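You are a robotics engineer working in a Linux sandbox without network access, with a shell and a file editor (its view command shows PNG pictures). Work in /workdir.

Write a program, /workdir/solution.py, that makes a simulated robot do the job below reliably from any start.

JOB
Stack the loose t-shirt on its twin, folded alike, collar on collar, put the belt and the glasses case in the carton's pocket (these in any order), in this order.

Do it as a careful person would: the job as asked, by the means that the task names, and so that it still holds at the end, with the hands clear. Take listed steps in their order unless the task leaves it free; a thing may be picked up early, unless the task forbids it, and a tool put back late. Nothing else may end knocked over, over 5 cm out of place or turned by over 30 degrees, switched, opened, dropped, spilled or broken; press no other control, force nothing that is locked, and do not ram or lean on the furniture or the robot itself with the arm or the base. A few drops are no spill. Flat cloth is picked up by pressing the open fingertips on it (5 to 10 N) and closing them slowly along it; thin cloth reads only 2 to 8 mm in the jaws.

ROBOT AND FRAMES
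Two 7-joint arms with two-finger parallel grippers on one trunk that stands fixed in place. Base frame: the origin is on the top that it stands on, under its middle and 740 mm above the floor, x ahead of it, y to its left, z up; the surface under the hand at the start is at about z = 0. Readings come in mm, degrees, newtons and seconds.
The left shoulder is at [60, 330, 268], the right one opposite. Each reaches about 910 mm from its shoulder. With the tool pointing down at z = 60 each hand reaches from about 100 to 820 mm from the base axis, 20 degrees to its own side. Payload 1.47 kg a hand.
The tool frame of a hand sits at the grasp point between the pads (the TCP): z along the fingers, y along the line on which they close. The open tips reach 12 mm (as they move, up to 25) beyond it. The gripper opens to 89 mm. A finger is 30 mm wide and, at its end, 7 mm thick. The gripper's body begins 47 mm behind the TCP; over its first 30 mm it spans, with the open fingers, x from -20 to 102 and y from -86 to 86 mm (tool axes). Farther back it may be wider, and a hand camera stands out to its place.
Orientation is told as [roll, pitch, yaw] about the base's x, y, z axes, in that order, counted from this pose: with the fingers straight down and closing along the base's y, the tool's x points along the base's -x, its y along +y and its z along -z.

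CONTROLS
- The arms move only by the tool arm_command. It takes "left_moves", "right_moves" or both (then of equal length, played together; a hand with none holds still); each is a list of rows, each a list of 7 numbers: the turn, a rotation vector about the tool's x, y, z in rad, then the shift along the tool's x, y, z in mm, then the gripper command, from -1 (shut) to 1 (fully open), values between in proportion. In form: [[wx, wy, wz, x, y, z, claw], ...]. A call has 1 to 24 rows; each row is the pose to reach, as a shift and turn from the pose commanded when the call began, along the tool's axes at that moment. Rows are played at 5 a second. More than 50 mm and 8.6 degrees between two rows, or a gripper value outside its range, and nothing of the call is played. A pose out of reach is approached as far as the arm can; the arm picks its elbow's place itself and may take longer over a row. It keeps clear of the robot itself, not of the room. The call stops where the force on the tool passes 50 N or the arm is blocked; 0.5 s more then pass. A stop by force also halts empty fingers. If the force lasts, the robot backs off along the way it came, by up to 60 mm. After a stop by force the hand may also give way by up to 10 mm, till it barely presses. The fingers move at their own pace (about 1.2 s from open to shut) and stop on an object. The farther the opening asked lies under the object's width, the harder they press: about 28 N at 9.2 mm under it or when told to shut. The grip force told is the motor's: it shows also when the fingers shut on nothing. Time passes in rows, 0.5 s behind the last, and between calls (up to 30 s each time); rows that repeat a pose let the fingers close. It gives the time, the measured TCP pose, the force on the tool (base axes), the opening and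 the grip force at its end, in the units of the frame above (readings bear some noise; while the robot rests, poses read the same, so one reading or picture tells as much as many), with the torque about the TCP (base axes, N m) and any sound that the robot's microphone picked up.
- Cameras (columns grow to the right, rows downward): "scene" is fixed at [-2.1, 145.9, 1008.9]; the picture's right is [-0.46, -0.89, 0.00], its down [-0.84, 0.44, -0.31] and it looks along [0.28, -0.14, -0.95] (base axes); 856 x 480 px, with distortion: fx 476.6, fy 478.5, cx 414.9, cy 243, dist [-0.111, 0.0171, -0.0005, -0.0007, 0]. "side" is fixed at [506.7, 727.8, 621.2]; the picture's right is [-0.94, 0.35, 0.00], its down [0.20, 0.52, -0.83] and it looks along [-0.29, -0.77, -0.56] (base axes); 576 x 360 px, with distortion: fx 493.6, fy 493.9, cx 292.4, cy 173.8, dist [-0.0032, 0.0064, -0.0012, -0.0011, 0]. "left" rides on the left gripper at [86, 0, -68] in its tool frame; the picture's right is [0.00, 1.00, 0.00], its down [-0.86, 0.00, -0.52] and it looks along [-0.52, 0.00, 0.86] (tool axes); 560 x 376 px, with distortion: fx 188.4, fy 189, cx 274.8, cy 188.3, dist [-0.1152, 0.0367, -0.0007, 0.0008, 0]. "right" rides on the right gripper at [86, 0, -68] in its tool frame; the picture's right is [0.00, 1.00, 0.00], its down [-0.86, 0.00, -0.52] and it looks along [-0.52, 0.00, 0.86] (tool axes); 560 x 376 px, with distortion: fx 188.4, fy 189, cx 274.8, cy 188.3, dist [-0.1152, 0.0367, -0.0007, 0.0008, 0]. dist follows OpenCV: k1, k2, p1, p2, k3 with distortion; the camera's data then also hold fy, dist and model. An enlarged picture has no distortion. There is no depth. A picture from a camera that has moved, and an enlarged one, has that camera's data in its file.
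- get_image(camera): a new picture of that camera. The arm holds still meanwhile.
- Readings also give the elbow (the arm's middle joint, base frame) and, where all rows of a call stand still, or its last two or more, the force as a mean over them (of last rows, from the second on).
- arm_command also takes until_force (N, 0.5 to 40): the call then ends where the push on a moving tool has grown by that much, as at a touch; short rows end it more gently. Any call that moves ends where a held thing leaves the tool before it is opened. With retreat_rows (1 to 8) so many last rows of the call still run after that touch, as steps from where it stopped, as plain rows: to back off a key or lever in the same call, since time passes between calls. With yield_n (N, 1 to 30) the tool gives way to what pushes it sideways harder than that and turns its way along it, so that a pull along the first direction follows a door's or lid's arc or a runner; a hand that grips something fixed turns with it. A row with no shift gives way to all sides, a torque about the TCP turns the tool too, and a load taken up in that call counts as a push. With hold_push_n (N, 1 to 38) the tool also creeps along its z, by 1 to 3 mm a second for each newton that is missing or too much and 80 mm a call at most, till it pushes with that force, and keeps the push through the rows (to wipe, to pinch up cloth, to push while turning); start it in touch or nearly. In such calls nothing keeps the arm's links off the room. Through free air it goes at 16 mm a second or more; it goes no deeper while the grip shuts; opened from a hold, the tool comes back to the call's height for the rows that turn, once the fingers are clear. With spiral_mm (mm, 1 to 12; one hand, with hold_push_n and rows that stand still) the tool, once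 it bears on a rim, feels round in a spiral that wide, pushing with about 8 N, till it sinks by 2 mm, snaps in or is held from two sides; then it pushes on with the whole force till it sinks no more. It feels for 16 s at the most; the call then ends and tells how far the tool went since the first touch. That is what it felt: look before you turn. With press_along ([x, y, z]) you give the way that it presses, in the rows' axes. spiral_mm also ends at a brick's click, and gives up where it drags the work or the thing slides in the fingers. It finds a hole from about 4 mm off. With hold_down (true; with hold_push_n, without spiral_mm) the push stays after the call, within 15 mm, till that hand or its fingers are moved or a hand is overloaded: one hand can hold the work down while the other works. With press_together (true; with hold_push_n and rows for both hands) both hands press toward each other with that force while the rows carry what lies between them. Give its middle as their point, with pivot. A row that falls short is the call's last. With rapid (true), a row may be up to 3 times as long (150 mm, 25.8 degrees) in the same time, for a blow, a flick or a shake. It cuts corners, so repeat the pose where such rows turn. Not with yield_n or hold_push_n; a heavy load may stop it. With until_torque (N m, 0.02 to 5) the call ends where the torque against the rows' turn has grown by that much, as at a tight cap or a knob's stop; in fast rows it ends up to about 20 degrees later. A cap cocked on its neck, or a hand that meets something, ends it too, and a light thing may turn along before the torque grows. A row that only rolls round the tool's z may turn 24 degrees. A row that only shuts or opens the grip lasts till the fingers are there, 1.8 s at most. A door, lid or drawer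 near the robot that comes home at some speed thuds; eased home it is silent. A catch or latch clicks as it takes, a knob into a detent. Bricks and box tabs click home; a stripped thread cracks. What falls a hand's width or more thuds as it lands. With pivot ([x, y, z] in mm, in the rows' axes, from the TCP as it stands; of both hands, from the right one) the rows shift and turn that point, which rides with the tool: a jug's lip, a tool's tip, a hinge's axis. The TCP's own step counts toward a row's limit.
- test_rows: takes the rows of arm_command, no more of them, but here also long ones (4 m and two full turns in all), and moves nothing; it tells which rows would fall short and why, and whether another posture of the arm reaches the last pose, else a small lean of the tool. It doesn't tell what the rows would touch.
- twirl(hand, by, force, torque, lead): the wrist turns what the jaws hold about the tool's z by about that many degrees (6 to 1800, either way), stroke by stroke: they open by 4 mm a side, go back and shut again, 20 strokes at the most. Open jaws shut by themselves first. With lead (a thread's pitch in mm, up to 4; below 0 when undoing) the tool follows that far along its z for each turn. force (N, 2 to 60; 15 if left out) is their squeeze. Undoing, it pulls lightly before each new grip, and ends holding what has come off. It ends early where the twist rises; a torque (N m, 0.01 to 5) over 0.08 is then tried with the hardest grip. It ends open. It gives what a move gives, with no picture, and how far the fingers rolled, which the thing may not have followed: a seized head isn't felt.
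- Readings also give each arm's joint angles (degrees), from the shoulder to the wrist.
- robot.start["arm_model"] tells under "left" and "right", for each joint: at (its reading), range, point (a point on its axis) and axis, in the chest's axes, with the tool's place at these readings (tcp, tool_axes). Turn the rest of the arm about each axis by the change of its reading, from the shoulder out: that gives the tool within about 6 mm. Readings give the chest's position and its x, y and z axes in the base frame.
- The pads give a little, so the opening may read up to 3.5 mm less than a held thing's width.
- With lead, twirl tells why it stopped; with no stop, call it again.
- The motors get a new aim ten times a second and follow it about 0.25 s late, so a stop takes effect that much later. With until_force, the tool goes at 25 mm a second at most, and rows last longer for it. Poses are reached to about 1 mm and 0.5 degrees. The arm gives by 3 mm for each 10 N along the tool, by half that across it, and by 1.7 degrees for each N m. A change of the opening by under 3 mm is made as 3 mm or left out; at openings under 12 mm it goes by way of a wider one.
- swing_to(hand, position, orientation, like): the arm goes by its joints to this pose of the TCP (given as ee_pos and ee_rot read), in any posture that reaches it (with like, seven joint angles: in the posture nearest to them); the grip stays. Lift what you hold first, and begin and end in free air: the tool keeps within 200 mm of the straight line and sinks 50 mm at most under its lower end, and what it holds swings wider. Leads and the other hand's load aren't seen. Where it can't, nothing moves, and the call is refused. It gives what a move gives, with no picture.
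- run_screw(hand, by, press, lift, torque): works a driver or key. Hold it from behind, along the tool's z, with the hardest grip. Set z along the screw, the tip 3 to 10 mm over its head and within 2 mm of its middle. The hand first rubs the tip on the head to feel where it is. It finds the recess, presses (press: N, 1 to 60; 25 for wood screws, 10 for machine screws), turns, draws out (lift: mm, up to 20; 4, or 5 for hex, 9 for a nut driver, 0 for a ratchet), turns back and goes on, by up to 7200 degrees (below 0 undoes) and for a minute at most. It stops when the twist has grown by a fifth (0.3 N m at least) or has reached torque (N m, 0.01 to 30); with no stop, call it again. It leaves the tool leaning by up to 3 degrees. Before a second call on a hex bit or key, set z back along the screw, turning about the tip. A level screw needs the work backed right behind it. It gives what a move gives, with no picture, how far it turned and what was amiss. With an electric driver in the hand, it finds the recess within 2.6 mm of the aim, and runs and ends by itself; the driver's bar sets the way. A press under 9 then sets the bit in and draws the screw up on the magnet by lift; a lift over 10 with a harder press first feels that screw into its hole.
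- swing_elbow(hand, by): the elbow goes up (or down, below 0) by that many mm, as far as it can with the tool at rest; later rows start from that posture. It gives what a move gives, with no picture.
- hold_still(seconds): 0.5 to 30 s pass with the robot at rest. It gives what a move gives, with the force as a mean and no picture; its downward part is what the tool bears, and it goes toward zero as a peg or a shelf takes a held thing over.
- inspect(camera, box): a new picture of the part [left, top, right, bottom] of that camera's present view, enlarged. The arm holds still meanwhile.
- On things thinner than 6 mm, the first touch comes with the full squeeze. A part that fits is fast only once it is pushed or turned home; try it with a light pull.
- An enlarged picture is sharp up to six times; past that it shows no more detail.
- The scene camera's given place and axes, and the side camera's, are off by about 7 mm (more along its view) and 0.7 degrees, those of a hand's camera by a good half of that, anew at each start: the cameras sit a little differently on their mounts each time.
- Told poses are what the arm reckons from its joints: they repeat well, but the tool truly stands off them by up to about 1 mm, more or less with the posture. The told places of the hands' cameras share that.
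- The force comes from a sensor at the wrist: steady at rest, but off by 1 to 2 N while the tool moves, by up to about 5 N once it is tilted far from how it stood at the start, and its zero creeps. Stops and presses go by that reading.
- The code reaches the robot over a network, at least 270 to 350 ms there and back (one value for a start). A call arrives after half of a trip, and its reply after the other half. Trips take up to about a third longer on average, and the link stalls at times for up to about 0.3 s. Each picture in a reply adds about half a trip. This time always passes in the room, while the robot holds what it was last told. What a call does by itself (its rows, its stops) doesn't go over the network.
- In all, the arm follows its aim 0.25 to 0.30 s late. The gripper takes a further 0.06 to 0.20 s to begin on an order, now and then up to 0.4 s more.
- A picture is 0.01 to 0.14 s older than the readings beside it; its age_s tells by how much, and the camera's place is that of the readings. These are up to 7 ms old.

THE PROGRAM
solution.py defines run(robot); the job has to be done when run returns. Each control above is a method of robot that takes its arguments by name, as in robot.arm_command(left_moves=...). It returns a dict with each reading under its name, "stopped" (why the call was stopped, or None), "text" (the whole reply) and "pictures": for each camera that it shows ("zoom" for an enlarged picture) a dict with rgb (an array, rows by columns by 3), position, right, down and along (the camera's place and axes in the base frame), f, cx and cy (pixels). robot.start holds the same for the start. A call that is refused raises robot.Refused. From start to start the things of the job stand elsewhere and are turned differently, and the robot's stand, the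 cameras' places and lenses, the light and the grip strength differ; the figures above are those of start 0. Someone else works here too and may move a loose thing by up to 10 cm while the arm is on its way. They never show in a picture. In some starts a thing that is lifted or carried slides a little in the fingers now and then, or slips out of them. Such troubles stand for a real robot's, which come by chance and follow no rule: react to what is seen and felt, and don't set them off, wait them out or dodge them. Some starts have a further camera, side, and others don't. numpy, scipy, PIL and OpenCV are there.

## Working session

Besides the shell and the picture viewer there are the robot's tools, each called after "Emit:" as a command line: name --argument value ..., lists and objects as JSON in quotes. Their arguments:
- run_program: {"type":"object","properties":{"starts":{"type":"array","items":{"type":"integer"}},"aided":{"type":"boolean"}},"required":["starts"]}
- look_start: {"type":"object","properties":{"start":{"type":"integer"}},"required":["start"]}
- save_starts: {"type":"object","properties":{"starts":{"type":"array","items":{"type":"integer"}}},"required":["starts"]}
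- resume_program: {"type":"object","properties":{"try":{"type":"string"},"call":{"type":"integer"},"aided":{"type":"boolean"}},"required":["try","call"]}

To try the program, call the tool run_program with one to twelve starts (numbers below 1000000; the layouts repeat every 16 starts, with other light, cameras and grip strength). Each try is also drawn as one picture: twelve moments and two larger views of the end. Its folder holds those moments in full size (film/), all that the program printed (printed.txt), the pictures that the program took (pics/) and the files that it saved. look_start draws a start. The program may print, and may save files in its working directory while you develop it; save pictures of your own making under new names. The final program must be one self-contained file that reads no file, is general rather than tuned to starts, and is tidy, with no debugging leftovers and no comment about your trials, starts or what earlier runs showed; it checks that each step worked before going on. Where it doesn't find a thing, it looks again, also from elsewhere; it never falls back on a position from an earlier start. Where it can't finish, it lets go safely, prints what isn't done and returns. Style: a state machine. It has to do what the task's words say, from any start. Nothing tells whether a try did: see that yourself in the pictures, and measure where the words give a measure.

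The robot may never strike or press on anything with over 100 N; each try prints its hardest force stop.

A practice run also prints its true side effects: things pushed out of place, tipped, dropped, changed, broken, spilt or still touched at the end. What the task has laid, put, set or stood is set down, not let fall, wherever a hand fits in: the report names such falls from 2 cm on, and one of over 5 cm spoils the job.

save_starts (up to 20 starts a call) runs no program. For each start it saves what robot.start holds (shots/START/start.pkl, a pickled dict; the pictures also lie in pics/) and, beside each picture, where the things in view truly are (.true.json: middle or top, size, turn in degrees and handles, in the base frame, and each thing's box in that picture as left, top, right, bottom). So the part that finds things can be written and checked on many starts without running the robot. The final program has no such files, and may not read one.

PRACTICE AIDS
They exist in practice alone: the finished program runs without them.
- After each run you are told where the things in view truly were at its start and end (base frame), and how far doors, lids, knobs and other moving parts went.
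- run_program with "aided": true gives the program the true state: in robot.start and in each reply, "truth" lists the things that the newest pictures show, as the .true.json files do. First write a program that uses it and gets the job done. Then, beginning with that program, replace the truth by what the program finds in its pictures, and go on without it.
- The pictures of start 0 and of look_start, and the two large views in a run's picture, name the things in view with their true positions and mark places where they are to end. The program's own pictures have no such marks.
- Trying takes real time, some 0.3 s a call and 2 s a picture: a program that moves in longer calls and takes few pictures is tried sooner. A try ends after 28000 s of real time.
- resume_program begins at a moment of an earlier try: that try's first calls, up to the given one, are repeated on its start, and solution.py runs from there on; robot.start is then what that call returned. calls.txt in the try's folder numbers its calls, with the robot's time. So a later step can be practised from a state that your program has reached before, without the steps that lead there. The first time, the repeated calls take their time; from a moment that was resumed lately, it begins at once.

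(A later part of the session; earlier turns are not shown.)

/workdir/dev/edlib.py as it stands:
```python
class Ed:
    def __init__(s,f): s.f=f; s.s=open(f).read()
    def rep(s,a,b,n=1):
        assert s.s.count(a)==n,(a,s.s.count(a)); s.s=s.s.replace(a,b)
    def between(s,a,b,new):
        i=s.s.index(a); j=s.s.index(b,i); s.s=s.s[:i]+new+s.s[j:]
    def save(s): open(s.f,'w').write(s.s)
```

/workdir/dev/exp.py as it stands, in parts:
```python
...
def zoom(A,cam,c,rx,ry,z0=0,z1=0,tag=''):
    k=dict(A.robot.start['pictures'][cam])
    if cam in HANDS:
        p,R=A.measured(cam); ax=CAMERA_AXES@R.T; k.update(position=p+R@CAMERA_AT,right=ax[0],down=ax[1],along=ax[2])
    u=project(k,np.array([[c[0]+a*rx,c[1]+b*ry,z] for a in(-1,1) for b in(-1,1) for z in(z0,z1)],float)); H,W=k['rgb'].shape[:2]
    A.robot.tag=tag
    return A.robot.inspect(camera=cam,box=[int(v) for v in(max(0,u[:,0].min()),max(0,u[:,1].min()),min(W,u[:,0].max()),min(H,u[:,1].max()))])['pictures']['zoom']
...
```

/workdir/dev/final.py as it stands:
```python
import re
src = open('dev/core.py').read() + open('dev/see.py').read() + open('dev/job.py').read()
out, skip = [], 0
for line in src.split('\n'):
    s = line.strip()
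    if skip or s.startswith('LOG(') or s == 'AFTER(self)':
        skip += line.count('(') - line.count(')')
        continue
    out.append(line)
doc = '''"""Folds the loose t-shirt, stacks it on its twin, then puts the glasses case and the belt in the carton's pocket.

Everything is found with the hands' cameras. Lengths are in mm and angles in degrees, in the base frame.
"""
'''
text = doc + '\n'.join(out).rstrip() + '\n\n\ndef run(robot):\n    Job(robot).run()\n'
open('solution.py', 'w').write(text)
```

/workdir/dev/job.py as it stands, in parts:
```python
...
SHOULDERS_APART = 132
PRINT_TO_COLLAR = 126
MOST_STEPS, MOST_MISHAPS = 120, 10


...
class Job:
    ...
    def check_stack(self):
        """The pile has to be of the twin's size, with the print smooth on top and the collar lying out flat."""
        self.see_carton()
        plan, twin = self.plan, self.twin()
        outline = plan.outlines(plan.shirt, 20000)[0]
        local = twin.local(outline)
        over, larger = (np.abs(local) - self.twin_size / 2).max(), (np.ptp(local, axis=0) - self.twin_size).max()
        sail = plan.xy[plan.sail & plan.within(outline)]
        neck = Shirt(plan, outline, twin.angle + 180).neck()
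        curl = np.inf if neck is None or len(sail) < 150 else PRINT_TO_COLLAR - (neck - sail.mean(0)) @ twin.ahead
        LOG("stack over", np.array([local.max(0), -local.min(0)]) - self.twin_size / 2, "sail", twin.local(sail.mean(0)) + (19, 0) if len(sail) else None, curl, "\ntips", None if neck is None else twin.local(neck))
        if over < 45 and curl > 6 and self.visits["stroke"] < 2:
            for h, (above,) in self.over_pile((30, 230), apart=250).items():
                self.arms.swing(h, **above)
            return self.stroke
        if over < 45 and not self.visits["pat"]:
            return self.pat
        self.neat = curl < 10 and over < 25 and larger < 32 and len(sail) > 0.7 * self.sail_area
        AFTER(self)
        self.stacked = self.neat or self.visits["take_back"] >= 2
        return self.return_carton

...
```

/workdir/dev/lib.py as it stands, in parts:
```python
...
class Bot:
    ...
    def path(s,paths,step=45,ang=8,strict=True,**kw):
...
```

```bash
cd /workdir && python3 dev/fland.py 039 1056 1050 1051 && cp /tmp/a.png /tmp/c.png && python3 dev/fseq.py 4 1056 1050; for f in runs/028_start309 runs/028_start313 runs/029_start329 runs/029_start331 runs/030_start352 runs/030_start357; do echo "== $f"; grep -E "^== |TROUBLE|^stack" $f/log.txt | sed 's/== //' | tr '\n' ' ' | cut -c1-1500; echo; done
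```

```text
== runs/028_start309
survey calibrate find_room read_shirt spread read_shirt flatten read_shirt fold_first_side TROUBLE Trouble('injected slip') recover return_carton read_shirt fold_second_side read_shirt fetch_carton lift_strip land_strip check_landing land_strip check_landing land_strip check_landing fold_over stroke check_stack stack over [[13.8, 23.0], [5.2, 3.4]] sail [22.4, 2.6] False  stroke check_stack stack over [[14.0, 22.8], [5.2, 3.1]] sail [22.6, 2.3] False  pat check_stack stack over [[15.0, 22.4], [5.6, 3.5]] sail [23.4, 1.7] False  return_carton take_back read_shirt draw_out read_shirt spread TROUBLE Trouble('a move ended early (out of reach)') recover return_carton read_shirt 

== runs/028_start313
survey calibrate find_room read_shirt spread read_shirt flatten read_shirt fold_first_side read_shirt fold_second_side read_shirt fetch_carton lift_strip land_strip check_landing fold_over stroke check_stack stack over [[4.0, -0.2], [-4.1, 4.5]] sail [7.0, 5.3] True  pat check_stack stack over [[4.0, -1.1], [-4.0, 5.4]] sail [7.0, 5.3] True  return_carton take_back read_shirt draw_out read_shirt spread read_shirt spread_from_cuff TROUBLE Trouble('a move ended early (stopped in row 12 (left hand): the held thing left the tool; the commanded pose is now the measured one)') recover return_carton read_shirt draw_out read_shirt spread read_shirt spread_from_cuff read_shirt 

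== runs/029_start329
survey calibrate find_room read_shirt spread read_shirt flatten read_shirt fold_first_side read_shirt fold_second_side read_shirt fetch_carton lift_strip land_strip check_landing fold_over stroke check_stack stack over [[-3.4, 9.0], [10.6, 3.5]] sail [-3.2, 7.6] -1.9  pat check_stack stack over [[-3.7, 6.9], [7.0, 3.1]] sail [-3.3, 7.7] -1.9  return_carton take_back read_shirt draw_out read_shirt spread read_shirt spread_from_cuff read_shirt flatten read_shirt 

== runs/029_start331
survey calibrate find_room read_shirt spread read_shirt flatten read_shirt fold_first_side read_shirt fold_second_side read_shirt fetch_carton read_shirt fetch_carton lift_strip land_strip check_landing fold_over stroke check_stack stack over [[21.1, -4.8], [-6.4, 7.8]] sail [12.4, 2.4] -5.2  pat check_stack stack over [[18.1, -4.5], [-6.0, 7.1]] sail [12.4, 2.3] -3.6  return_carton TROUBLE Trouble("the fingers did not get round the carton's wall") recover check_stack stack over [[18.7, -3.3], [-5.8, 7.5]] sail [12.3, 2.4] -4.5  return_carton return_carton take_back read_shirt draw_out read_shirt spread read_shirt flatten read_shirt spread read_shirt spread_from_cuff read_shirt flatten read_shirt flatten read_shirt flatten read_shirt 

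== runs/030_start352
survey calibrate find_room read_shirt spread read_shirt flatten read_shirt fold_first_side read_shirt fold_second_side read_shirt fetch_carton lift_strip land_strip check_landing land_strip check_landing land_strip check_landing fold_over stroke check_stack stack over [[21.5, -0.8], [-4.6, 26.7]] sail [23.5, 6.4] 1.3  pat check_stack stack over [[12.6, 2.7], [1.1, 26.2]] sail [18.9, 3.7] 3.1  return_carton take_back read_shirt draw_out read_shirt spread read_shirt spread_from_cuff TROUBLE Trouble('a move ended early (stopped in row 9 (left hand): the force on the tool passed its limit at 50 N (the readings are from after the stop); the commanded pose is now the measured one)') recover return_carton read_shirt spread_from_cuff read_shirt draw_out read_shirt spread read_shirt spread_from_cuff read_shirt draw_out read_shirt spread read_shirt spread_from_cuff read_shirt draw_out read_shirt spread read_shirt flatten read_shirt lay_again turn_over read_shirt spread read_shirt spread_from_cuff read_shirt fold_first_side TROUBLE Trouble('a move ended early (out of reach)') recover return_carton read_shirt fold_first_side TROUBLE Trouble('a move ended early (out of reach)') recover return_carton read_shirt fold_first_side TROUBLE Trouble('a move ended early (out of reach)') recover return_carton read_shirt fold_first_side TROUBLE Trouble('a move ended early (out of reach)') recover return_carton read_shirt fold_first_side TROUBLE Trouble('a move ended early (out of reach)') recover re

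== runs/030_start357
survey calibrate find_room read_shirt spread read_shirt flatten read_shirt fold_first_side read_shirt fold_second_side read_shirt fetch_carton lift_strip land_strip check_landing fold_over stroke check_stack stack over [[15.5, 3.9], [-8.1, -3.1]] sail [20.7, 2.3] 3.9  pat check_stack stack over [[15.6, 3.6], [-7.4, -3.4]] sail [22.2, 1.3] 3.9  return_carton take_back read_shirt draw_out read_shirt spread read_shirt spread_from_cuff read_shirt draw_out read_shirt spread read_shirt spread_from_cuff read_shirt draw_out read_shirt spread read_shirt spread_from_cuff read_shirt draw_out read_shirt spread read_shirt spread_from_cuff read_shirt flatten read_shirt lay_again turn_over read_shirt spread read_shirt spread_from_cuff read_shirt flatten read_shirt fold_first_side read_shirt fold_second_side read_shirt fetch_carton lift_strip land_strip check_landing fold_over stroke check_stack stack over [[16.6, 1.4], [-6.2, -2.9]] sail [20.0, 5.1] 3.7  pat check_stack stack over [[19.5, 0.9], [-3.6, -3.7]] sail [22.1, 4.3] 3.9  return_carton find_thing approach grasp stow check_pocket find_thing approach grasp stow check_pocket finish 
```

View /tmp/c.png

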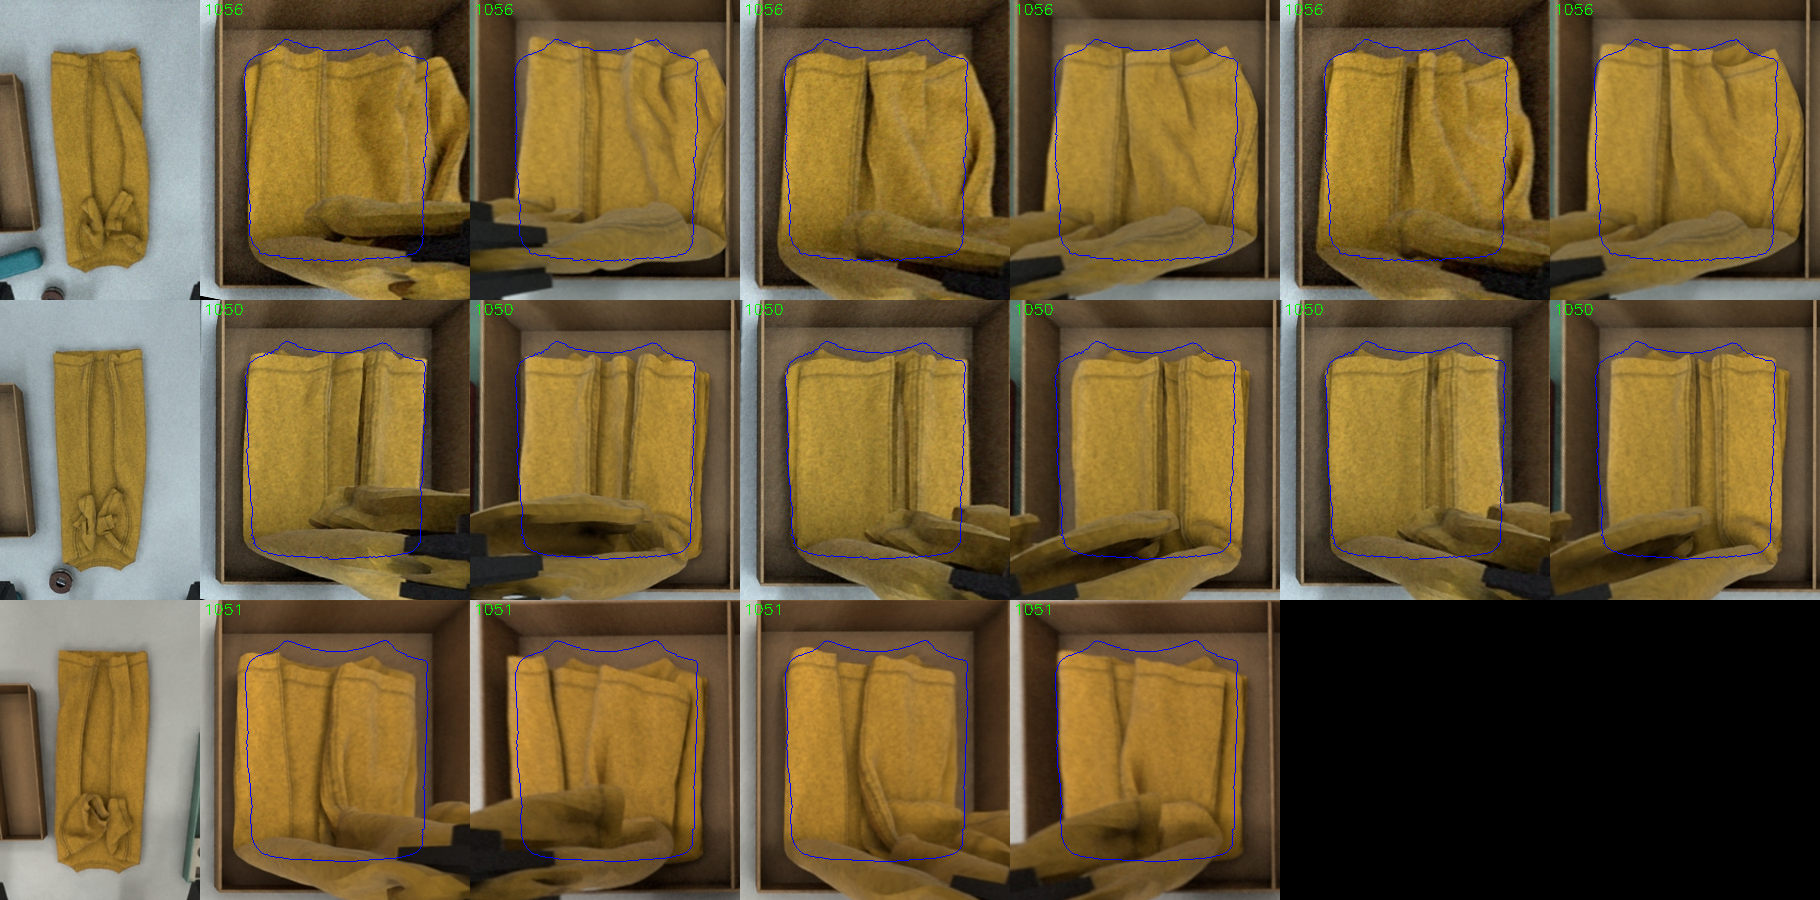

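View /tmp/a.png

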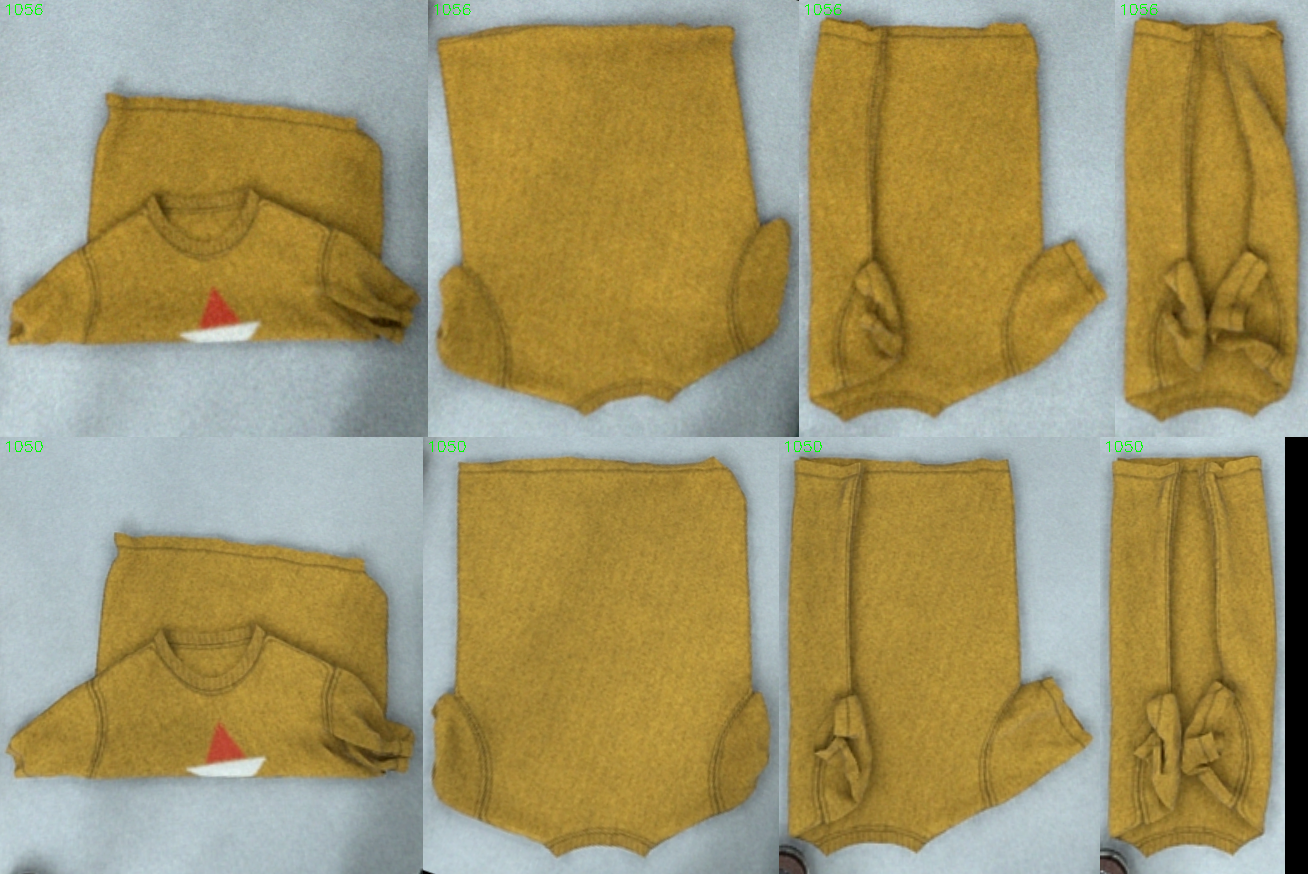

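```bash
cd /workdir && cp dev/job.py dev/job_038.py && python3 - <<'EOF'
import sys; sys.path.insert(0,'dev')
from edlib import Ed
e=Ed('dev/job.py')
e.rep("curl < 10 and over < 25 and larger < 32 and","curl < 10 and max(over, larger) < PILE_TOLERANCE and")
e.rep("PRINT_TO_COLLAR = 126\n","PRINT_TO_COLLAR = 126\nPILE_TOLERANCE = 25\n")
e.save()
EOF
python3 dev/final.py; python3 -c "import solution"; awk 'length>120' solution.py; diff solution.py dev/final_038.py; cp solution.py dev/final_040.py
```

```text
463d462
< PILE_TOLERANCE = 25
1007c1006
<         self.neat = curl < 10 and max(over, larger) < PILE_TOLERANCE and len(sail) > 0.7 * self.sail_area
---
>         self.neat = curl < 10 and over < 25 and larger < 32 and len(sail) > 0.7 * self.sail_area
```

Emit:
run_program --starts '[1056,1060,1061,1062,1063,1064,1065,1066,1067,1068,1069,1070]'

```text
start 1056: the program ran to its end; ended at 358 s after 159 calls; force stops 0; side effects: none; picture: runs/040_start1056/film.png
truly, at the start (base frame, mm): yellow t-shirt middle [536.0, -81.0, 30.0], its own corners (two of the hem, then the upper outer ends) [[505.0, -103.0, 7.0], [533.0, -100.0, 1.0], [609.0, -153.0, 1.0], [488.0, 11.0, 1.0]], the middle of its top edge [573.0, -47.0, 1.0], 21% lying open; belt middle [129.0, 42.0, 13.0], turned -114.0 degrees; carton's pocket top [446.0, 108.0, 4.0], turned -88.0 degrees; glasses case middle [225.0, 121.0, 18.0], turned 17.0 degrees; folded yellow t-shirt middle [437.0, 269.0, 14.0], turned -88.0 degrees; returns carton middle [441.0, 227.0, 23.0], turned -88.0 degrees; scrap tray middle [378.0, 517.0, 20.0], turned -90.0 degrees; blue roller middle [398.0, 654.0, 40.0], turned -90.0 degrees; little bottle middle [456.0, -501.0, 39.0], turned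 -120.0 degrees
truly, at the end (base frame, mm): yellow t-shirt middle [427.0, 266.0, 36.0], its own corners (two of the hem, then the upper outer ends) [[517.0, 281.0, 41.0], [514.0, 210.0, 30.0], [466.0, 202.0, 36.0], [450.0, 303.0, 34.0]], the middle of its top edge [543.0, 271.0, 26.0], 28% lying open; belt middle [371.0, 99.0, 17.0], turned -171.0 degrees; carton's pocket top [446.0, 108.0, 4.0], turned -88.0 degrees; glasses case middle [500.0, 103.0, 22.0], turned 92.0 degrees; little bottle middle [324.0, -497.0, 39.0], turned -45.0 degrees; little bottle middle [456.0, -501.0, 39.0], turned -120.0 degrees; soap middle [390.0, -525.0, 28.0], turned -82.0 degrees; nail brush middle [324.0, -565.0, 35.0], turned -96.0 degrees; little bottle middle [456.0, -565.0, 39.0], turned -95.0 degrees; scrap tray middle [378.0, 517.0, 20.0], turned -90.0 degrees; soap middle [390.0, -605.0, 28.0], turned -96.0 degrees; little bottle middle [456.0, -629.0, 39.0], turned -70.0 degrees; gift box middle [338.0, -565.0, 17.0], turned 0.0 degrees; blue roller middle [398.0, 654.0, 40.0], turned -90.0 degrees; folded yellow t-shirt middle [438.0, 269.0, 14.0], turned -88.0 degrees; returns carton middle [441.0, 227.0, 23.0], turned -88.0 degrees

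start 1060: the program ran to its end; ended at 358 s after 159 calls; force stops 0; side effects: none; picture: runs/040_start1060/film.png
truly, at the start (base frame, mm): yellow t-shirt middle [518.0, -103.0, 30.0], its own corners (two of the hem, then the upper outer ends) [[482.0, -115.0, 8.0], [510.0, -120.0, 1.0], [567.0, -193.0, 1.0], [500.0, 0.0, 1.0]], the middle of its top edge [563.0, -81.0, 2.0], 21% lying open; belt middle [139.0, 177.0, 13.0], turned -34.0 degrees; carton's pocket top [453.0, 116.0, 4.0], turned -92.0 degrees; glasses case middle [231.0, 173.0, 18.0], turned 179.0 degrees; folded yellow t-shirt middle [456.0, 278.0, 14.0], turned -92.0 degrees; returns carton middle [457.0, 235.0, 23.0], turned -92.0 degrees; scrap tray middle [378.0, 517.0, 20.0], turned -90.0 degrees
truly, at the end (base frame, mm): yellow t-shirt middle [453.0, 280.0, 36.0], its own corners (two of the hem, then the upper outer ends) [[547.0, 307.0, 35.0], [534.0, 235.0, 32.0], [476.0, 242.0, 40.0], [500.0, 321.0, 39.0]], the middle of its top edge [568.0, 275.0, 26.0], 29% lying open; belt middle [380.0, 118.0, 17.0], turned -66.0 degrees; carton's pocket top [453.0, 116.0, 4.0], turned -92.0 degrees; glasses case middle [508.0, 113.0, 22.0], turned -92.0 degrees; little bottle middle [324.0, -497.0, 39.0], turned -45.0 degrees; little bottle middle [456.0, -501.0, 39.0], turned -120.0 degrees; soap middle [390.0, -525.0, 28.0], turned -82.0 degrees; nail brush middle [324.0, -565.0, 35.0], turned -96.0 degrees; little bottle middle [456.0, -565.0, 39.0], turned -95.0 degrees; scrap tray middle [378.0, 517.0, 20.0], turned -90.0 degrees; soap middle [390.0, -605.0, 28.0], turned -96.0 degrees; little bottle middle [456.0, -629.0, 39.0], turned -70.0 degrees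; gift box middle [338.0, -565.0, 17.0], turned 0.0 degrees; blue roller middle [398.0, 654.0, 40.0], turned -90.0 degrees; folded yellow t-shirt middle [457.0, 278.0, 14.0], turned -92.0 degrees; returns carton middle [457.0, 235.0, 23.0], turned -92.0 degrees

start 1061: the program ran to its end; ended at 387 s after 164 calls; force stops 0; side effects: none; picture: runs/040_start1061/film.png
truly, at the start (base frame, mm): yellow t-shirt middle [489.0, -113.0, 30.0], its own corners (two of the hem, then the upper outer ends) [[454.0, -129.0, 7.0], [481.0, -131.0, 1.0], [545.0, -199.0, 1.0], [461.0, -13.0, 1.0]], the middle of its top edge [531.0, -88.0, 1.0], 21% lying open; belt middle [227.0, 73.0, 13.0], turned -96.0 degrees; carton's pocket top [431.0, 111.0, 4.0], turned -92.0 degrees; glasses case middle [173.0, 235.0, 18.0], turned 42.0 degrees; folded yellow t-shirt middle [435.0, 272.0, 14.0], turned -93.0 degrees; returns carton middle [435.0, 229.0, 23.0], turned -92.0 degrees; scrap tray middle [378.0, 517.0, 20.0], turned -90.0 degrees
truly, at the end (base frame, mm): yellow t-shirt middle [424.0, 275.0, 37.0], its own corners (two of the hem, then the upper outer ends) [[526.0, 285.0, 41.0], [523.0, 246.0, 35.0], [451.0, 234.0, 36.0], [473.0, 327.0, 33.0]], the middle of its top edge [533.0, 266.0, 31.0], 26% lying open; belt middle [359.0, 115.0, 17.0], turned -159.0 degrees; carton's pocket top [431.0, 111.0, 4.0], turned -92.0 degrees; glasses case middle [485.0, 107.0, 22.0], turned 88.0 degrees; little bottle middle [324.0, -497.0, 39.0], turned -45.0 degrees; little bottle middle [456.0, -501.0, 39.0], turned -120.0 degrees; soap middle [390.0, -525.0, 28.0], turned -82.0 degrees; nail brush middle [324.0, -565.0, 35.0], turned -96.0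 degrees; little bottle middle [456.0, -565.0, 39.0], turned -95.0 degrees; scrap tray middle [378.0, 517.0, 20.0], turned -90.0 degrees; soap middle [390.0, -605.0, 28.0], turned -96.0 degrees; little bottle middle [456.0, -629.0, 39.0], turned -70.0 degrees; gift box middle [338.0, -565.0, 17.0], turned 0.0 degrees; blue roller middle [398.0, 654.0, 40.0], turned -90.0 degrees; folded yellow t-shirt middle [436.0, 272.0, 14.0], turned -93.0 degrees; returns carton middle [435.0, 229.0, 23.0], turned -92.0 degrees

start 1062: the program ran to its end; ended at 358 s after 159 calls; force stops 0; side effects: none; picture: runs/040_start1062/film.png
truly, at the start (base frame, mm): yellow t-shirt middle [490.0, -109.0, 30.0], its own corners (two of the hem, then the upper outer ends) [[452.0, -110.0, 8.0], [476.0, -123.0, 1.0], [510.0, -210.0, 1.0], [502.0, -6.0, 1.0]], the middle of its top edge [539.0, -101.0, 1.0], 21% lying open; belt middle [187.0, 109.0, 13.0], turned -90.0 degrees; carton's pocket top [436.0, 104.0, 4.0], turned -89.0 degrees; glasses case middle [186.0, 244.0, 18.0], turned -31.0 degrees; folded yellow t-shirt middle [431.0, 266.0, 14.0], turned -90.0 degrees; returns carton middle [434.0, 223.0, 23.0], turned -89.0 degrees; scrap tray middle [378.0, 517.0, 20.0], turned -90.0 degrees
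truly, at the end (base frame, mm): yellow t-shirt middle [422.0, 265.0, 37.0], its own corners (two of the hem, then the upper outer ends) [[515.0, 271.0, 37.0], [515.0, 226.0, 33.0], [474.0, 236.0, 37.0], [437.0, 320.0, 37.0]], the middle of its top edge [531.0, 270.0, 30.0], 27% lying open; belt middle [363.0, 102.0, 17.0], turned -118.0 degrees; carton's pocket top [436.0, 104.0, 4.0], turned -89.0 degrees; glasses case middle [486.0, 103.0, 22.0], turned 91.0 degrees; little bottle middle [324.0, -497.0, 39.0], turned -45.0 degrees; little bottle middle [456.0, -501.0, 39.0], turned -120.0 degrees; soap middle [390.0, -525.0, 28.0], turned -82.0 degrees; nail brush middle [324.0, -565.0, 35.0], turned -96.0 degrees; little bottle middle [456.0, -565.0, 39.0], turned -95.0 degrees; scrap tray middle [378.0, 517.0, 20.0], turned -90.0 degrees; soap middle [390.0, -605.0, 28.0], turned -96.0 degrees; little bottle middle [456.0, -629.0, 39.0], turned -70.0 degrees; gift box middle [338.0, -565.0, 17.0], turned 0.0 degrees; blue roller middle [398.0, 654.0, 40.0], turned -90.0 degrees; folded yellow t-shirt middle [432.0, 266.0, 14.0], turned -89.0 degrees; returns carton middle [434.0, 223.0, 23.0], turned -89.0 degrees

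start 1063: the program ran to its end; ended at 357 s after 160 calls; force stops 0; side effects: none; picture: runs/040_start1063/film.png
truly, at the start (base frame, mm): yellow t-shirt middle [506.0, -122.0, 30.0], its own corners (two of the hem, then the upper outer ends) [[470.0, -133.0, 8.0], [496.0, -139.0, 1.0], [550.0, -216.0, 1.0], [494.0, -19.0, 1.0]], the middle of its top edge [552.0, -104.0, 1.0], 22% lying open; belt middle [176.0, 89.0, 13.0], turned 110.0 degrees; carton's pocket top [507.0, 114.0, 4.0], turned -86.0 degrees; glasses case middle [225.0, 294.0, 18.0], turned 164.0 degrees; folded yellow t-shirt middle [494.0, 275.0, 14.0], turned -87.0 degrees; returns carton middle [500.0, 233.0, 23.0], turned -86.0 degrees; scrap tray middle [378.0, 517.0, 20.0], turned -90.0 degrees
truly, at the end (base frame, mm): yellow t-shirt middle [489.0, 271.0, 37.0], its own corners (two of the hem, then the upper outer ends) [[580.0, 297.0, 41.0], [575.0, 246.0, 35.0], [514.0, 286.0, 30.0], [530.0, 344.0, 34.0]], the middle of its top edge [601.0, 281.0, 26.0], 28% lying open; belt middle [437.0, 107.0, 17.0], turned 84.0 degrees; carton's pocket top [507.0, 114.0, 4.0], turned -86.0 degrees; glasses case middle [564.0, 116.0, 22.0], turned 94.0 degrees; little bottle middle [324.0, -497.0, 39.0], turned -45.0 degrees; little bottle middle [456.0, -501.0, 39.0], turned -120.0 degrees; soap middle [390.0, -525.0, 28.0], turned -82.0 degrees; nail brush middle [324.0, -565.0, 35.0], turned -96.0 degrees; little bottle middle [456.0, -565.0, 39.0], turned -95.0 degrees; scrap tray middle [378.0, 517.0, 20.0], turned -90.0 degrees; soap middle [390.0, -605.0, 28.0], turned -96.0 degrees; little bottle middle [456.0, -629.0, 39.0], turned -70.0 degrees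; gift box middle [338.0, -565.0, 17.0], turned 0.0 degrees; blue roller middle [398.0, 654.0, 40.0], turned -90.0 degrees; folded yellow t-shirt middle [495.0, 275.0, 14.0], turned -87.0 degrees; blue roller middle [398.0, 706.0, 40.0], turned -90.0 degrees

start 1064: the program ran to its end; ended at 419 s after 182 calls; force stops 0; side effects: none; picture: runs/040_start1064/film.png
truly, at the start (base frame, mm): yellow t-shirt middle [521.0, 205.0, 30.0], its own corners (two of the hem, then the upper outer ends) [[494.0, 179.0, 8.0], [521.0, 186.0, 1.0], [604.0, 144.0, 1.0], [461.0, 290.0, 1.0]], the middle of its top edge [553.0, 244.0, 1.0], 21% lying open; belt middle [141.0, 600.0, 13.0], turned 0.0 degrees; carton's pocket top [424.0, 409.0, 4.0], turned -91.0 degrees; glasses case middle [180.0, 440.0, 18.0], turned -99.0 degrees; little bottle middle [456.0, -201.0, 39.0], turned -120.0 degrees; little bottle middle [324.0, -197.0, 39.0], turned -45.0 degrees; soap middle [390.0, -225.0, 28.0], turned -82.0 degrees; little bottle middle [456.0, -265.0, 39.0], turned -95.0 degrees; nail brush middle [324.0, -265.0, 35.0], turned -96.0 degrees; soap middle [390.0, -305.0, 28.0], turned -96.0 degrees; scrap tray middle [378.0, 817.0, 20.0], turned -90.0 degrees; little bottle middle [456.0, -329.0, 39.0], turned -70.0 degrees
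truly, at the end (base frame, mm): yellow t-shirt middle [416.0, 566.0, 38.0], its own corners (two of the hem, then the upper outer ends) [[498.0, 566.0, 36.0], [497.0, 526.0, 34.0], [460.0, 526.0, 35.0], [466.0, 599.0, 34.0]], the middle of its top edge [528.0, 576.0, 26.0], 27% lying open; belt middle [353.0, 406.0, 17.0], turned -150.0 degrees; carton's pocket top [423.0, 409.0, 4.0], turned -90.0 degrees; glasses case middle [484.0, 406.0, 22.0], turned -90.0 degrees; returns carton middle [424.0, 528.0, 23.0], turned -90.0 degrees; little bottle middle [456.0, -329.0, 39.0], turned -70.0 degrees; pink towel middle [338.0, -546.0, 4.0], its own corners [[188.0, -402.0, 3.0], [196.0, -680.0, 7.0], [487.0, -693.0, 3.0], [487.0, -397.0, 3.0]], 97% lying open; soap middle [390.0, -305.0, 28.0], turned -96.0 degrees; folded yellow t-shirt middle [423.0, 571.0, 14.0], turned -91.0 degrees; nail brush middle [324.0, -265.0, 35.0], turned -96.0 degrees; little bottle middle [456.0, -265.0, 39.0], turned -95.0 degrees; soap middle [390.0, -225.0, 28.0], turned -82.0 degrees; gift box middle [338.0, -265.0, 17.0], turned 0.0 degrees; little bottle middle [324.0, -197.0, 39.0], turned -45.0 degrees; little bottle middle [456.0, -201.0, 39.0], turned -120.0 degrees

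start 1065: the program ran to its end; ended at 780 s after 314 calls; force stops 0; side effects: none; picture: runs/040_start1065/film.png
truly, at the start (base frame, mm): yellow t-shirt middle [456.0, -116.0, 30.0], its own corners (two of the hem, then the upper outer ends) [[428.0, -141.0, 7.0], [455.0, -135.0, 1.0], [536.0, -180.0, 1.0], [399.0, -29.0, 1.0]], the middle of its top edge [489.0, -78.0, 1.0], 21% lying open; belt middle [193.0, 66.0, 13.0], turned -146.0 degrees; carton's pocket top [433.0, 116.0, 4.0], turned -90.0 degrees; glasses case middle [60.0, 162.0, 18.0], turned -151.0 degrees; folded yellow t-shirt middle [430.0, 278.0, 14.0], turned -91.0 degrees; returns carton middle [433.0, 235.0, 23.0], turned -90.0 degrees; scrap tray middle [378.0, 517.0, 20.0], turned -90.0 degrees
truly, at the end (base frame, mm): yellow t-shirt middle [430.0, 283.0, 37.0], its own corners (two of the hem, then the upper outer ends) [[515.0, 298.0, 34.0], [513.0, 261.0, 33.0], [465.0, 232.0, 34.0], [472.0, 322.0, 41.0]], the middle of its top edge [543.0, 279.0, 26.0], 26% lying open; belt middle [358.0, 118.0, 17.0], turned -176.0 degrees; carton's pocket top [433.0, 116.0, 4.0], turned -90.0 degrees; glasses case middle [485.0, 114.0, 22.0], turned -90.0 degrees; little bottle middle [324.0, -497.0, 39.0], turned -45.0 degrees; little bottle middle [456.0, -501.0, 39.0], turned -120.0 degrees; soap middle [390.0, -525.0, 28.0], turned -82.0 degrees; nail brush middle [324.0, -565.0, 35.0], turned -96.0 degrees; little bottle middle [456.0, -565.0, 39.0], turned -95.0 degrees; scrap tray middle [378.0, 517.0, 20.0], turned -90.0 degrees; soap middle [390.0, -605.0, 28.0], turned -96.0 degrees; little bottle middle [456.0, -629.0, 39.0], turned -70.0 degrees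; gift box middle [338.0, -565.0, 17.0], turned 0.0 degrees; folded yellow t-shirt middle [432.0, 278.0, 14.0], turned -90.0 degrees; blue roller middle [398.0, 654.0, 40.0], turned -90.0 degrees; returns carton middle [433.0, 235.0, 23.0], turned -90.0 degrees

start 1066: the program ran to its end; ended at 370 s after 159 calls; force stops 0; side effects: none; picture: runs/040_start1066/film.png
truly, at the start (base frame, mm): yellow t-shirt middle [489.0, -102.0, 30.0], its own corners (two of the hem, then the upper outer ends) [[460.0, -126.0, 8.0], [487.0, -121.0, 1.0], [567.0, -170.0, 1.0], [436.0, -13.0, 1.0]], the middle of its top edge [524.0, -66.0, 1.0], 21% lying open; belt middle [158.0, 17.0, 13.0], turned 46.0 degrees; carton's pocket top [412.0, 118.0, 4.0], turned -89.0 degrees; glasses case middle [89.0, 174.0, 18.0], turned 16.0 degrees; folded yellow t-shirt middle [407.0, 280.0, 14.0], turned -90.0 degrees; returns carton middle [410.0, 237.0, 23.0], turned -89.0 degrees; little bottle middle [456.0, -501.0, 39.0], turned -120.0 degrees; scrap tray middle [378.0, 517.0, 20.0], turned -90.0 degrees; little bottle middle [324.0, -497.0, 39.0], turned -45.0 degrees
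truly, at the end (base frame, mm): yellow t-shirt middle [407.0, 280.0, 37.0], its own corners (two of the hem, then the upper outer ends) [[500.0, 300.0, 39.0], [490.0, 240.0, 32.0], [447.0, 238.0, 36.0], [434.0, 336.0, 34.0]], the middle of its top edge [520.0, 286.0, 26.0], 27% lying open; belt middle [340.0, 115.0, 17.0], turned 17.0 degrees; carton's pocket top [412.0, 118.0, 4.0], turned -89.0 degrees; glasses case middle [468.0, 120.0, 22.0], turned 90.0 degrees; little bottle middle [324.0, -497.0, 39.0], turned -45.0 degrees; little bottle middle [456.0, -501.0, 39.0], turned -120.0 degrees; soap middle [390.0, -525.0, 28.0], turned -82.0 degrees; nail brush middle [324.0, -565.0, 35.0], turned -96.0 degrees; little bottle middle [456.0, -565.0, 39.0], turned -95.0 degrees; scrap tray middle [378.0, 517.0, 20.0], turned -90.0 degrees; soap middle [390.0, -605.0, 28.0], turned -96.0 degrees; little bottle middle [456.0, -629.0, 39.0], turned -70.0 degrees; gift box middle [338.0, -565.0, 17.0], turned 0.0 degrees; folded yellow t-shirt middle [408.0, 280.0, 14.0], turned -89.0 degrees; blue roller middle [398.0, 654.0, 40.0], turned -90.0 degrees; returns carton middle [410.0, 237.0, 23.0], turned -89.0 degrees

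start 1067: the program ran to its end; ended at 424 s after 180 calls; force stops 0; side effects: none; picture: runs/040_start1067/film.png
truly, at the start (base frame, mm): yellow t-shirt middle [429.0, 187.0, 30.0], its own corners (two of the hem, then the upper outer ends) [[392.0, 180.0, 7.0], [418.0, 172.0, 1.0], [465.0, 91.0, 1.0], [425.0, 291.0, 1.0]], the middle of its top edge [476.0, 203.0, 1.0], 21% lying open; belt middle [177.0, 378.0, 13.0], turned -170.0 degrees; carton's pocket top [420.0, 417.0, 4.0], turned -89.0 degrees; glasses case middle [78.0, 536.0, 18.0], turned -162.0 degrees; little bottle middle [456.0, -201.0, 39.0], turned -120.0 degrees; little bottle middle [324.0, -197.0, 39.0], turned -45.0 degrees; soap middle [390.0, -225.0, 28.0], turned -82.0 degrees; little bottle middle [456.0, -265.0, 39.0], turned -95.0 degrees; scrap tray middle [378.0, 817.0, 20.0], turned -90.0 degrees; nail brush middle [324.0, -265.0, 35.0], turned -96.0 degrees
truly, at the end (base frame, mm): yellow t-shirt middle [402.0, 579.0, 38.0], its own corners (two of the hem, then the upper outer ends) [[493.0, 581.0, 41.0], [496.0, 567.0, 43.0], [443.0, 563.0, 35.0], [416.0, 633.0, 34.0]], the middle of its top edge [509.0, 577.0, 38.0], 25% lying open; belt middle [347.0, 414.0, 17.0], turned 71.0 degrees; carton's pocket top [420.0, 417.0, 4.0], turned -89.0 degrees; glasses case middle [476.0, 417.0, 22.0], turned 91.0 degrees; returns carton middle [418.0, 536.0, 23.0], turned -89.0 degrees; little bottle middle [456.0, -329.0, 39.0], turned -70.0 degrees; pink towel middle [339.0, -546.0, 4.0], its own corners [[188.0, -402.0, 3.0], [196.0, -680.0, 7.0], [487.0, -693.0, 3.0], [487.0, -397.0, 3.0]], 97% lying open; soap middle [390.0, -305.0, 28.0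], turned -96.0 degrees; folded yellow t-shirt middle [415.0, 580.0, 14.0], turned -89.0 degrees; nail brush middle [324.0, -265.0, 35.0], turned -96.0 degrees; little bottle middle [456.0, -265.0, 39.0], turned -95.0 degrees; soap middle [390.0, -225.0, 28.0], turned -82.0 degrees; gift box middle [338.0, -265.0, 17.0], turned 0.0 degrees; little bottle middle [324.0, -197.0, 39.0], turned -45.0 degrees; little bottle middle [456.0, -201.0, 39.0], turned -120.0 degrees

start 1068: the program ran to its end; ended at 370 s after 159 calls; force stops 0; side effects: none; picture: runs/040_start1068/film.png
truly, at the start (base frame, mm): yellow t-shirt middle [532.0, -78.0, 30.0], its own corners (two of the hem, then the upper outer ends) [[502.0, -101.0, 8.0], [529.0, -97.0, 1.0], [607.0, -149.0, 1.0], [482.0, 13.0, 1.0]], the middle of its top edge [568.0, -44.0, 1.0], 21% lying open; belt middle [89.0, 180.0, 13.0], turned -5.0 degrees; carton's pocket top [514.0, 114.0, 4.0], turned -90.0 degrees; glasses case middle [231.0, 212.0, 18.0], turned 170.0 degrees; folded yellow t-shirt middle [511.0, 276.0, 14.0], turned -90.0 degrees; returns carton middle [514.0, 233.0, 23.0], turned -90.0 degrees; scrap tray middle [378.0, 517.0, 20.0], turned -90.0 degrees
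truly, at the end (base frame, mm): yellow t-shirt middle [496.0, 277.0, 36.0], its own corners (two of the hem, then the upper outer ends) [[592.0, 302.0, 34.0], [585.0, 244.0, 31.0], [541.0, 258.0, 30.0], [537.0, 320.0, 37.0]], the middle of its top edge [608.0, 280.0, 26.0], 28% lying open; belt middle [445.0, 110.0, 17.0], turned -5.0 degrees; carton's pocket top [514.0, 114.0, 4.0], turned -90.0 degrees; glasses case middle [573.0, 113.0, 22.0], turned -90.0 degrees; little bottle middle [324.0, -497.0, 39.0], turned -45.0 degrees; little bottle middle [456.0, -501.0, 39.0], turned -120.0 degrees; soap middle [390.0, -525.0, 28.0], turned -82.0 degrees; nail brush middle [324.0, -565.0, 35.0], turned -96.0 degrees; little bottle middle [456.0, -565.0, 39.0], turned -95.0 degrees; scrap tray middle [378.0, 517.0, 20.0], turned -90.0 degrees; soap middle [390.0, -605.0, 28.0], turned -96.0 degrees; little bottle middle [456.0, -629.0, 39.0], turned -70.0 degrees; gift box middle [338.0, -565.0, 17.0], turned 0.0 degrees; blue roller middle [398.0, 654.0, 40.0], turned -90.0 degrees; folded yellow t-shirt middle [513.0, 276.0, 14.0], turned -90.0 degrees; blue roller middle [398.0, 706.0, 40.0], turned -90.0 degrees

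start 1069: the program ran to its end; ended at 2135 s after 725 calls; force stops 0; side effects: none; picture: runs/040_start1069/film.png
truly, at the start (base frame, mm): yellow t-shirt middle [459.0, -116.0, 30.0], its own corners (two of the hem, then the upper outer ends) [[425.0, -133.0, 8.0], [452.0, -135.0, 1.0], [519.0, -200.0, 1.0], [426.0, -17.0, 1.0]], the middle of its top edge [500.0, -89.0, 1.0], 21% lying open; belt middle [101.0, 72.0, 13.0], turned -163.0 degrees; carton's pocket top [421.0, 106.0, 4.0], turned -92.0 degrees; glasses case middle [88.0, 187.0, 18.0], turned -106.0 degrees; folded yellow t-shirt middle [424.0, 268.0, 14.0], turned -93.0 degrees; returns carton middle [425.0, 225.0, 23.0], turned -92.0 degrees; scrap tray middle [328.0, 517.0, 20.0], turned -90.0 degrees; little bottle middle [406.0, -501.0, 39.0], turned -120.0 degrees
truly, at the end (base frame, mm): yellow t-shirt middle [422.0, 277.0, 37.0], its own corners (two of the hem, then the upper outer ends) [[497.0, 282.0, 43.0], [487.0, 263.0, 34.0], [460.0, 245.0, 34.0], [459.0, 329.0, 40.0]], the middle of its top edge [535.0, 275.0, 26.0], 27% lying open; belt middle [101.0, 72.0, 13.0], turned -163.0 degrees; carton's pocket top [425.0, 111.0, 4.0], turned -91.0 degrees; glasses case middle [88.0, 187.0, 18.0], turned -106.0 degrees; little bottle middle [406.0, -501.0, 39.0], turned -120.0 degrees; soap middle [340.0, -525.0, 28.0], turned -82.0 degrees; little bottle middle [406.0, -565.0, 39.0], turned -95.0 degrees; little bottle middle [274.0, -497.0, 39.0], turned -45.0 degrees; nail brush middle [274.0, -565.0, 35.0], turned -96.0 degrees; scrap tray middle [328.0, 517.0, 20.0], turned -90.0 degrees; soap middle [340.0, -605.0, 28.0], turned -96.0 degrees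; little bottle middle [406.0, -629.0, 39.0], turned -70.0 degrees; folded yellow t-shirt middle [427.0, 271.0, 14.0], turned -91.0 degrees; blue roller middle [348.0, 654.0, 40.0], turned -90.0 degrees; gift box middle [288.0, -565.0, 17.0], turned 0.0 degrees; returns carton middle [426.0, 230.0, 23.0], turned -91.0 degrees
fold_first_side: a move ended early (stopped in row 3 (left hand): the force on the tool changed by as much as was asked; the commanded pose now lies on the row's line, as far along as the tool got)
fold_first_side: a move ended early (stopped in row 3 (left hand): the force on the tool changed by as much as was asked; the commanded pose now lies on the row's line, as far along as the tool got)
fold_first_side: a move ended early (stopped in row 3 (left hand): the force on the tool changed by as much as was asked; the commanded pose now lies on the row's line, as far along as the tool got)
fold_first_side: a move ended early (stopped in row 3 (left hand): the force on the tool changed by as much as was asked; the commanded pose now lies on the row's line, as far along as the tool got)
fold_first_side: a move ended early (stopped in row 3 (left hand): the force on the tool changed by as much as was asked; the commanded pose now lies on the row's line, as far along as the tool got)
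Not done: the t-shirt is not stacked neatly on its twin.
Not done: the glasses case is not in the pocket.
Not done: the belt is not in the pocket.

start 1070: the program ran to its end; ended at 397 s after 181 calls; force stops 0; side effects: none; picture: runs/040_start1070/film.png
truly, at the start (base frame, mm): yellow t-shirt middle [467.0, -47.0, 30.0], its own corners (two of the hem, then the upper outer ends) [[431.0, -60.0, 7.0], [459.0, -65.0, 1.0], [516.0, -138.0, 1.0], [449.0, 55.0, 1.0]], the middle of its top edge [512.0, -26.0, 1.0], 22% lying open; belt middle [172.0, 134.0, 13.0], turned -139.0 degrees; carton's pocket top [503.0, 161.0, 4.0], turned -86.0 degrees; glasses case middle [257.0, 268.0, 18.0], turned -42.0 degrees; folded yellow t-shirt middle [489.0, 322.0, 14.0], turned -86.0 degrees; scrap tray middle [378.0, 567.0, 20.0], turned -90.0 degrees; returns carton middle [495.0, 279.0, 23.0], turned -86.0 degrees; blue roller middle [398.0, 704.0, 40.0], turned -90.0 degrees; blue roller middle [398.0, 756.0, 40.0], turned -90.0 degrees; thumb nut middle [485.0, 835.0, 70.0], turned -90.0 degrees; blue roller middle [398.0, 808.0, 40.0], turned -90.0 degrees
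truly, at the end (base frame, mm): yellow t-shirt middle [482.0, 324.0, 37.0], its own corners (two of the hem, then the upper outer ends) [[569.0, 351.0, 31.0], [562.0, 289.0, 33.0], [499.0, 304.0, 35.0], [528.0, 371.0, 38.0]], the middle of its top edge [596.0, 335.0, 27.0], 29% lying open; belt middle [432.0, 155.0, 17.0], turned -166.0 degrees; carton's pocket top [504.0, 162.0, 4.0], turned -86.0 degrees; glasses case middle [560.0, 166.0, 22.0], turned -86.0 degrees; little bottle middle [324.0, -447.0, 39.0], turned -45.0 degrees; soap middle [390.0, -475.0, 28.0], turned -82.0 degrees; nail brush middle [324.0, -515.0, 35.0], turned -96.0 degrees; little bottle middle [456.0, -451.0, 39.0], turned -120.0 degrees; little bottle middle [456.0, -515.0, 39.0], turned -95.0 degrees; soap middle [390.0, -555.0, 28.0], turned -96.0 degrees; little bottle middle [456.0, -579.0, 39.0], turned -70.0 degrees; gift box middle [338.0, -515.0, 17.0], turned 0.0 degrees; scrap tray middle [378.0, 567.0, 20.0], turned -90.0 degrees; folded yellow t-shirt middle [491.0, 323.0, 14.0], turned -86.0 degrees; returns carton middle [495.0, 280.0, 23.0], turned -86.0 degrees; blue roller middle [398.0, 704.0, 40.0], turned -90.0 degrees
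```

```bash
cd /workdir && for d in runs/040_*; do echo "$d: $(cat $d/printed.txt | cut -c1-60 | tr '\n' ';')"; done; python3 dev/fpile.py 040; cp /tmp/a.png /tmp/c.png; python3 - <<'EOF'
import sys,glob,numpy as np,cv2
sys.path.insert(0,'dev'); from fpile import *
ims=[]
for n in (1065,1069):
    for f in sorted(glob.glob('runs/040_start%d/pics/*zoom.png'%n))[3:]:
        im=cv2.resize(cv2.imread(f),(190,170)); im=np.clip(im*(190/np.percentile(im[...,2],85)),0,255).astype(np.uint8); cv2.putText(im,'%d %s'%(n,f.split('/')[-1][:3]),(3,14),0,.45,(0,120,0),2); ims.append(im)
while len(ims)%10: ims.append(ims[0]*0)
cv2.imwrite('/tmp/b.png',np.vstack([np.hstack(ims[i:i+10]) for i in range(0,len(ims),10)])); print(len(ims))
EOF
```

```text
runs/040_start1056: 
runs/040_start1060: 
runs/040_start1061: 
runs/040_start1062: 
runs/040_start1063: 
runs/040_start1064: 
runs/040_start1065: 
runs/040_start1066: 
runs/040_start1067: 
runs/040_start1068: 
runs/040_start1069: fold_first_side: a move ended early (stopped in row 3 (left ;fold_first_side: a move ended early (stopped in row 3 (left ;fold_first_side: a move ended early (stopped in row 3 (left ;fold_first_side: a move ended early (stopped in row 3 (left ;fold_first_side: a move ended early (stopped in row 3 (left ;Not done: the t-shirt is not stacked neatly on its twin.;Not done: the glasses case is not in the pocket.;Not done: the belt is not in the pocket.;
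runs/040_start1070: 
040_start1056 twin [223. 183.] front,left,back,right [7 4 6 8] larger [13. 12.] tips [117.   7.] sail [-12.  10.] landings 1
040_start1060 twin [220. 183.] front,left,back,right [8 4 0 5] larger [8. 9.] tips [117.   1.] sail [-7.  2.] landings 1
040_start1061 twin [222. 183.] front,left,back,right [-3  5  3  3] larger [0. 8.] tips [108.  -8.] sail [-23.   0.] landings 2
040_start1062 twin [222. 184.] front,left,back,right [0 0 5 4] larger [4. 4.] tips [109.   5.] sail [-19.   2.] landings 1
040_start1063 twin [218. 182.] front,left,back,right [ 7 -4  2 14] larger [9. 9.] tips [114.  -1.] sail [-11.  -6.] landings 1
040_start1064 twin [219. 181.] front,left,back,right [ 7 -9  2 13] larger [9. 4.] tips [116.   6.] sail [-9.  7.] landings 1
040_start1065 twin [220. 182.] front,left,back,right [10  3 -4 -4] larger [ 6. -1.] tips [119.  -1.] sail [-3.  6.] landings 5
040_start1066 twin [220. 181.] front,left,back,right [11 -2 -4  4] larger [7. 3.] tips [121.   4.] sail [-4.  1.] landings 1
040_start1067 twin [218. 181.] front,left,back,right [-5 -6  4 15] larger [-1.  9.] tips [104.  -1.] sail [-28.  -2.] landings 1
040_start1068 twin [217. 180.] front,left,back,right [-4  1 12  6] larger [8. 7.] tips [104.   2.] sail [-20.  -0.] landings 1
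040_start1069 twin [219. 182.] front,left,back,right [ 7 -4  0 -2] larger [ 7. -6.] tips [115.  -1.] sail [-8.  8.] landings 2
040_start1070 twin [218. 181.] front,left,back,right [9 3 6 2] larger [15.  5.] tips [118.   3.] sail [-6.  5.] landings 1
[  4.5  -0.3   2.5   5.7 113.5   1.3 -12.6   2.8] [5.5 4.4 4.3 5.6 5.5 3.9 7.8 4.3]
90
```

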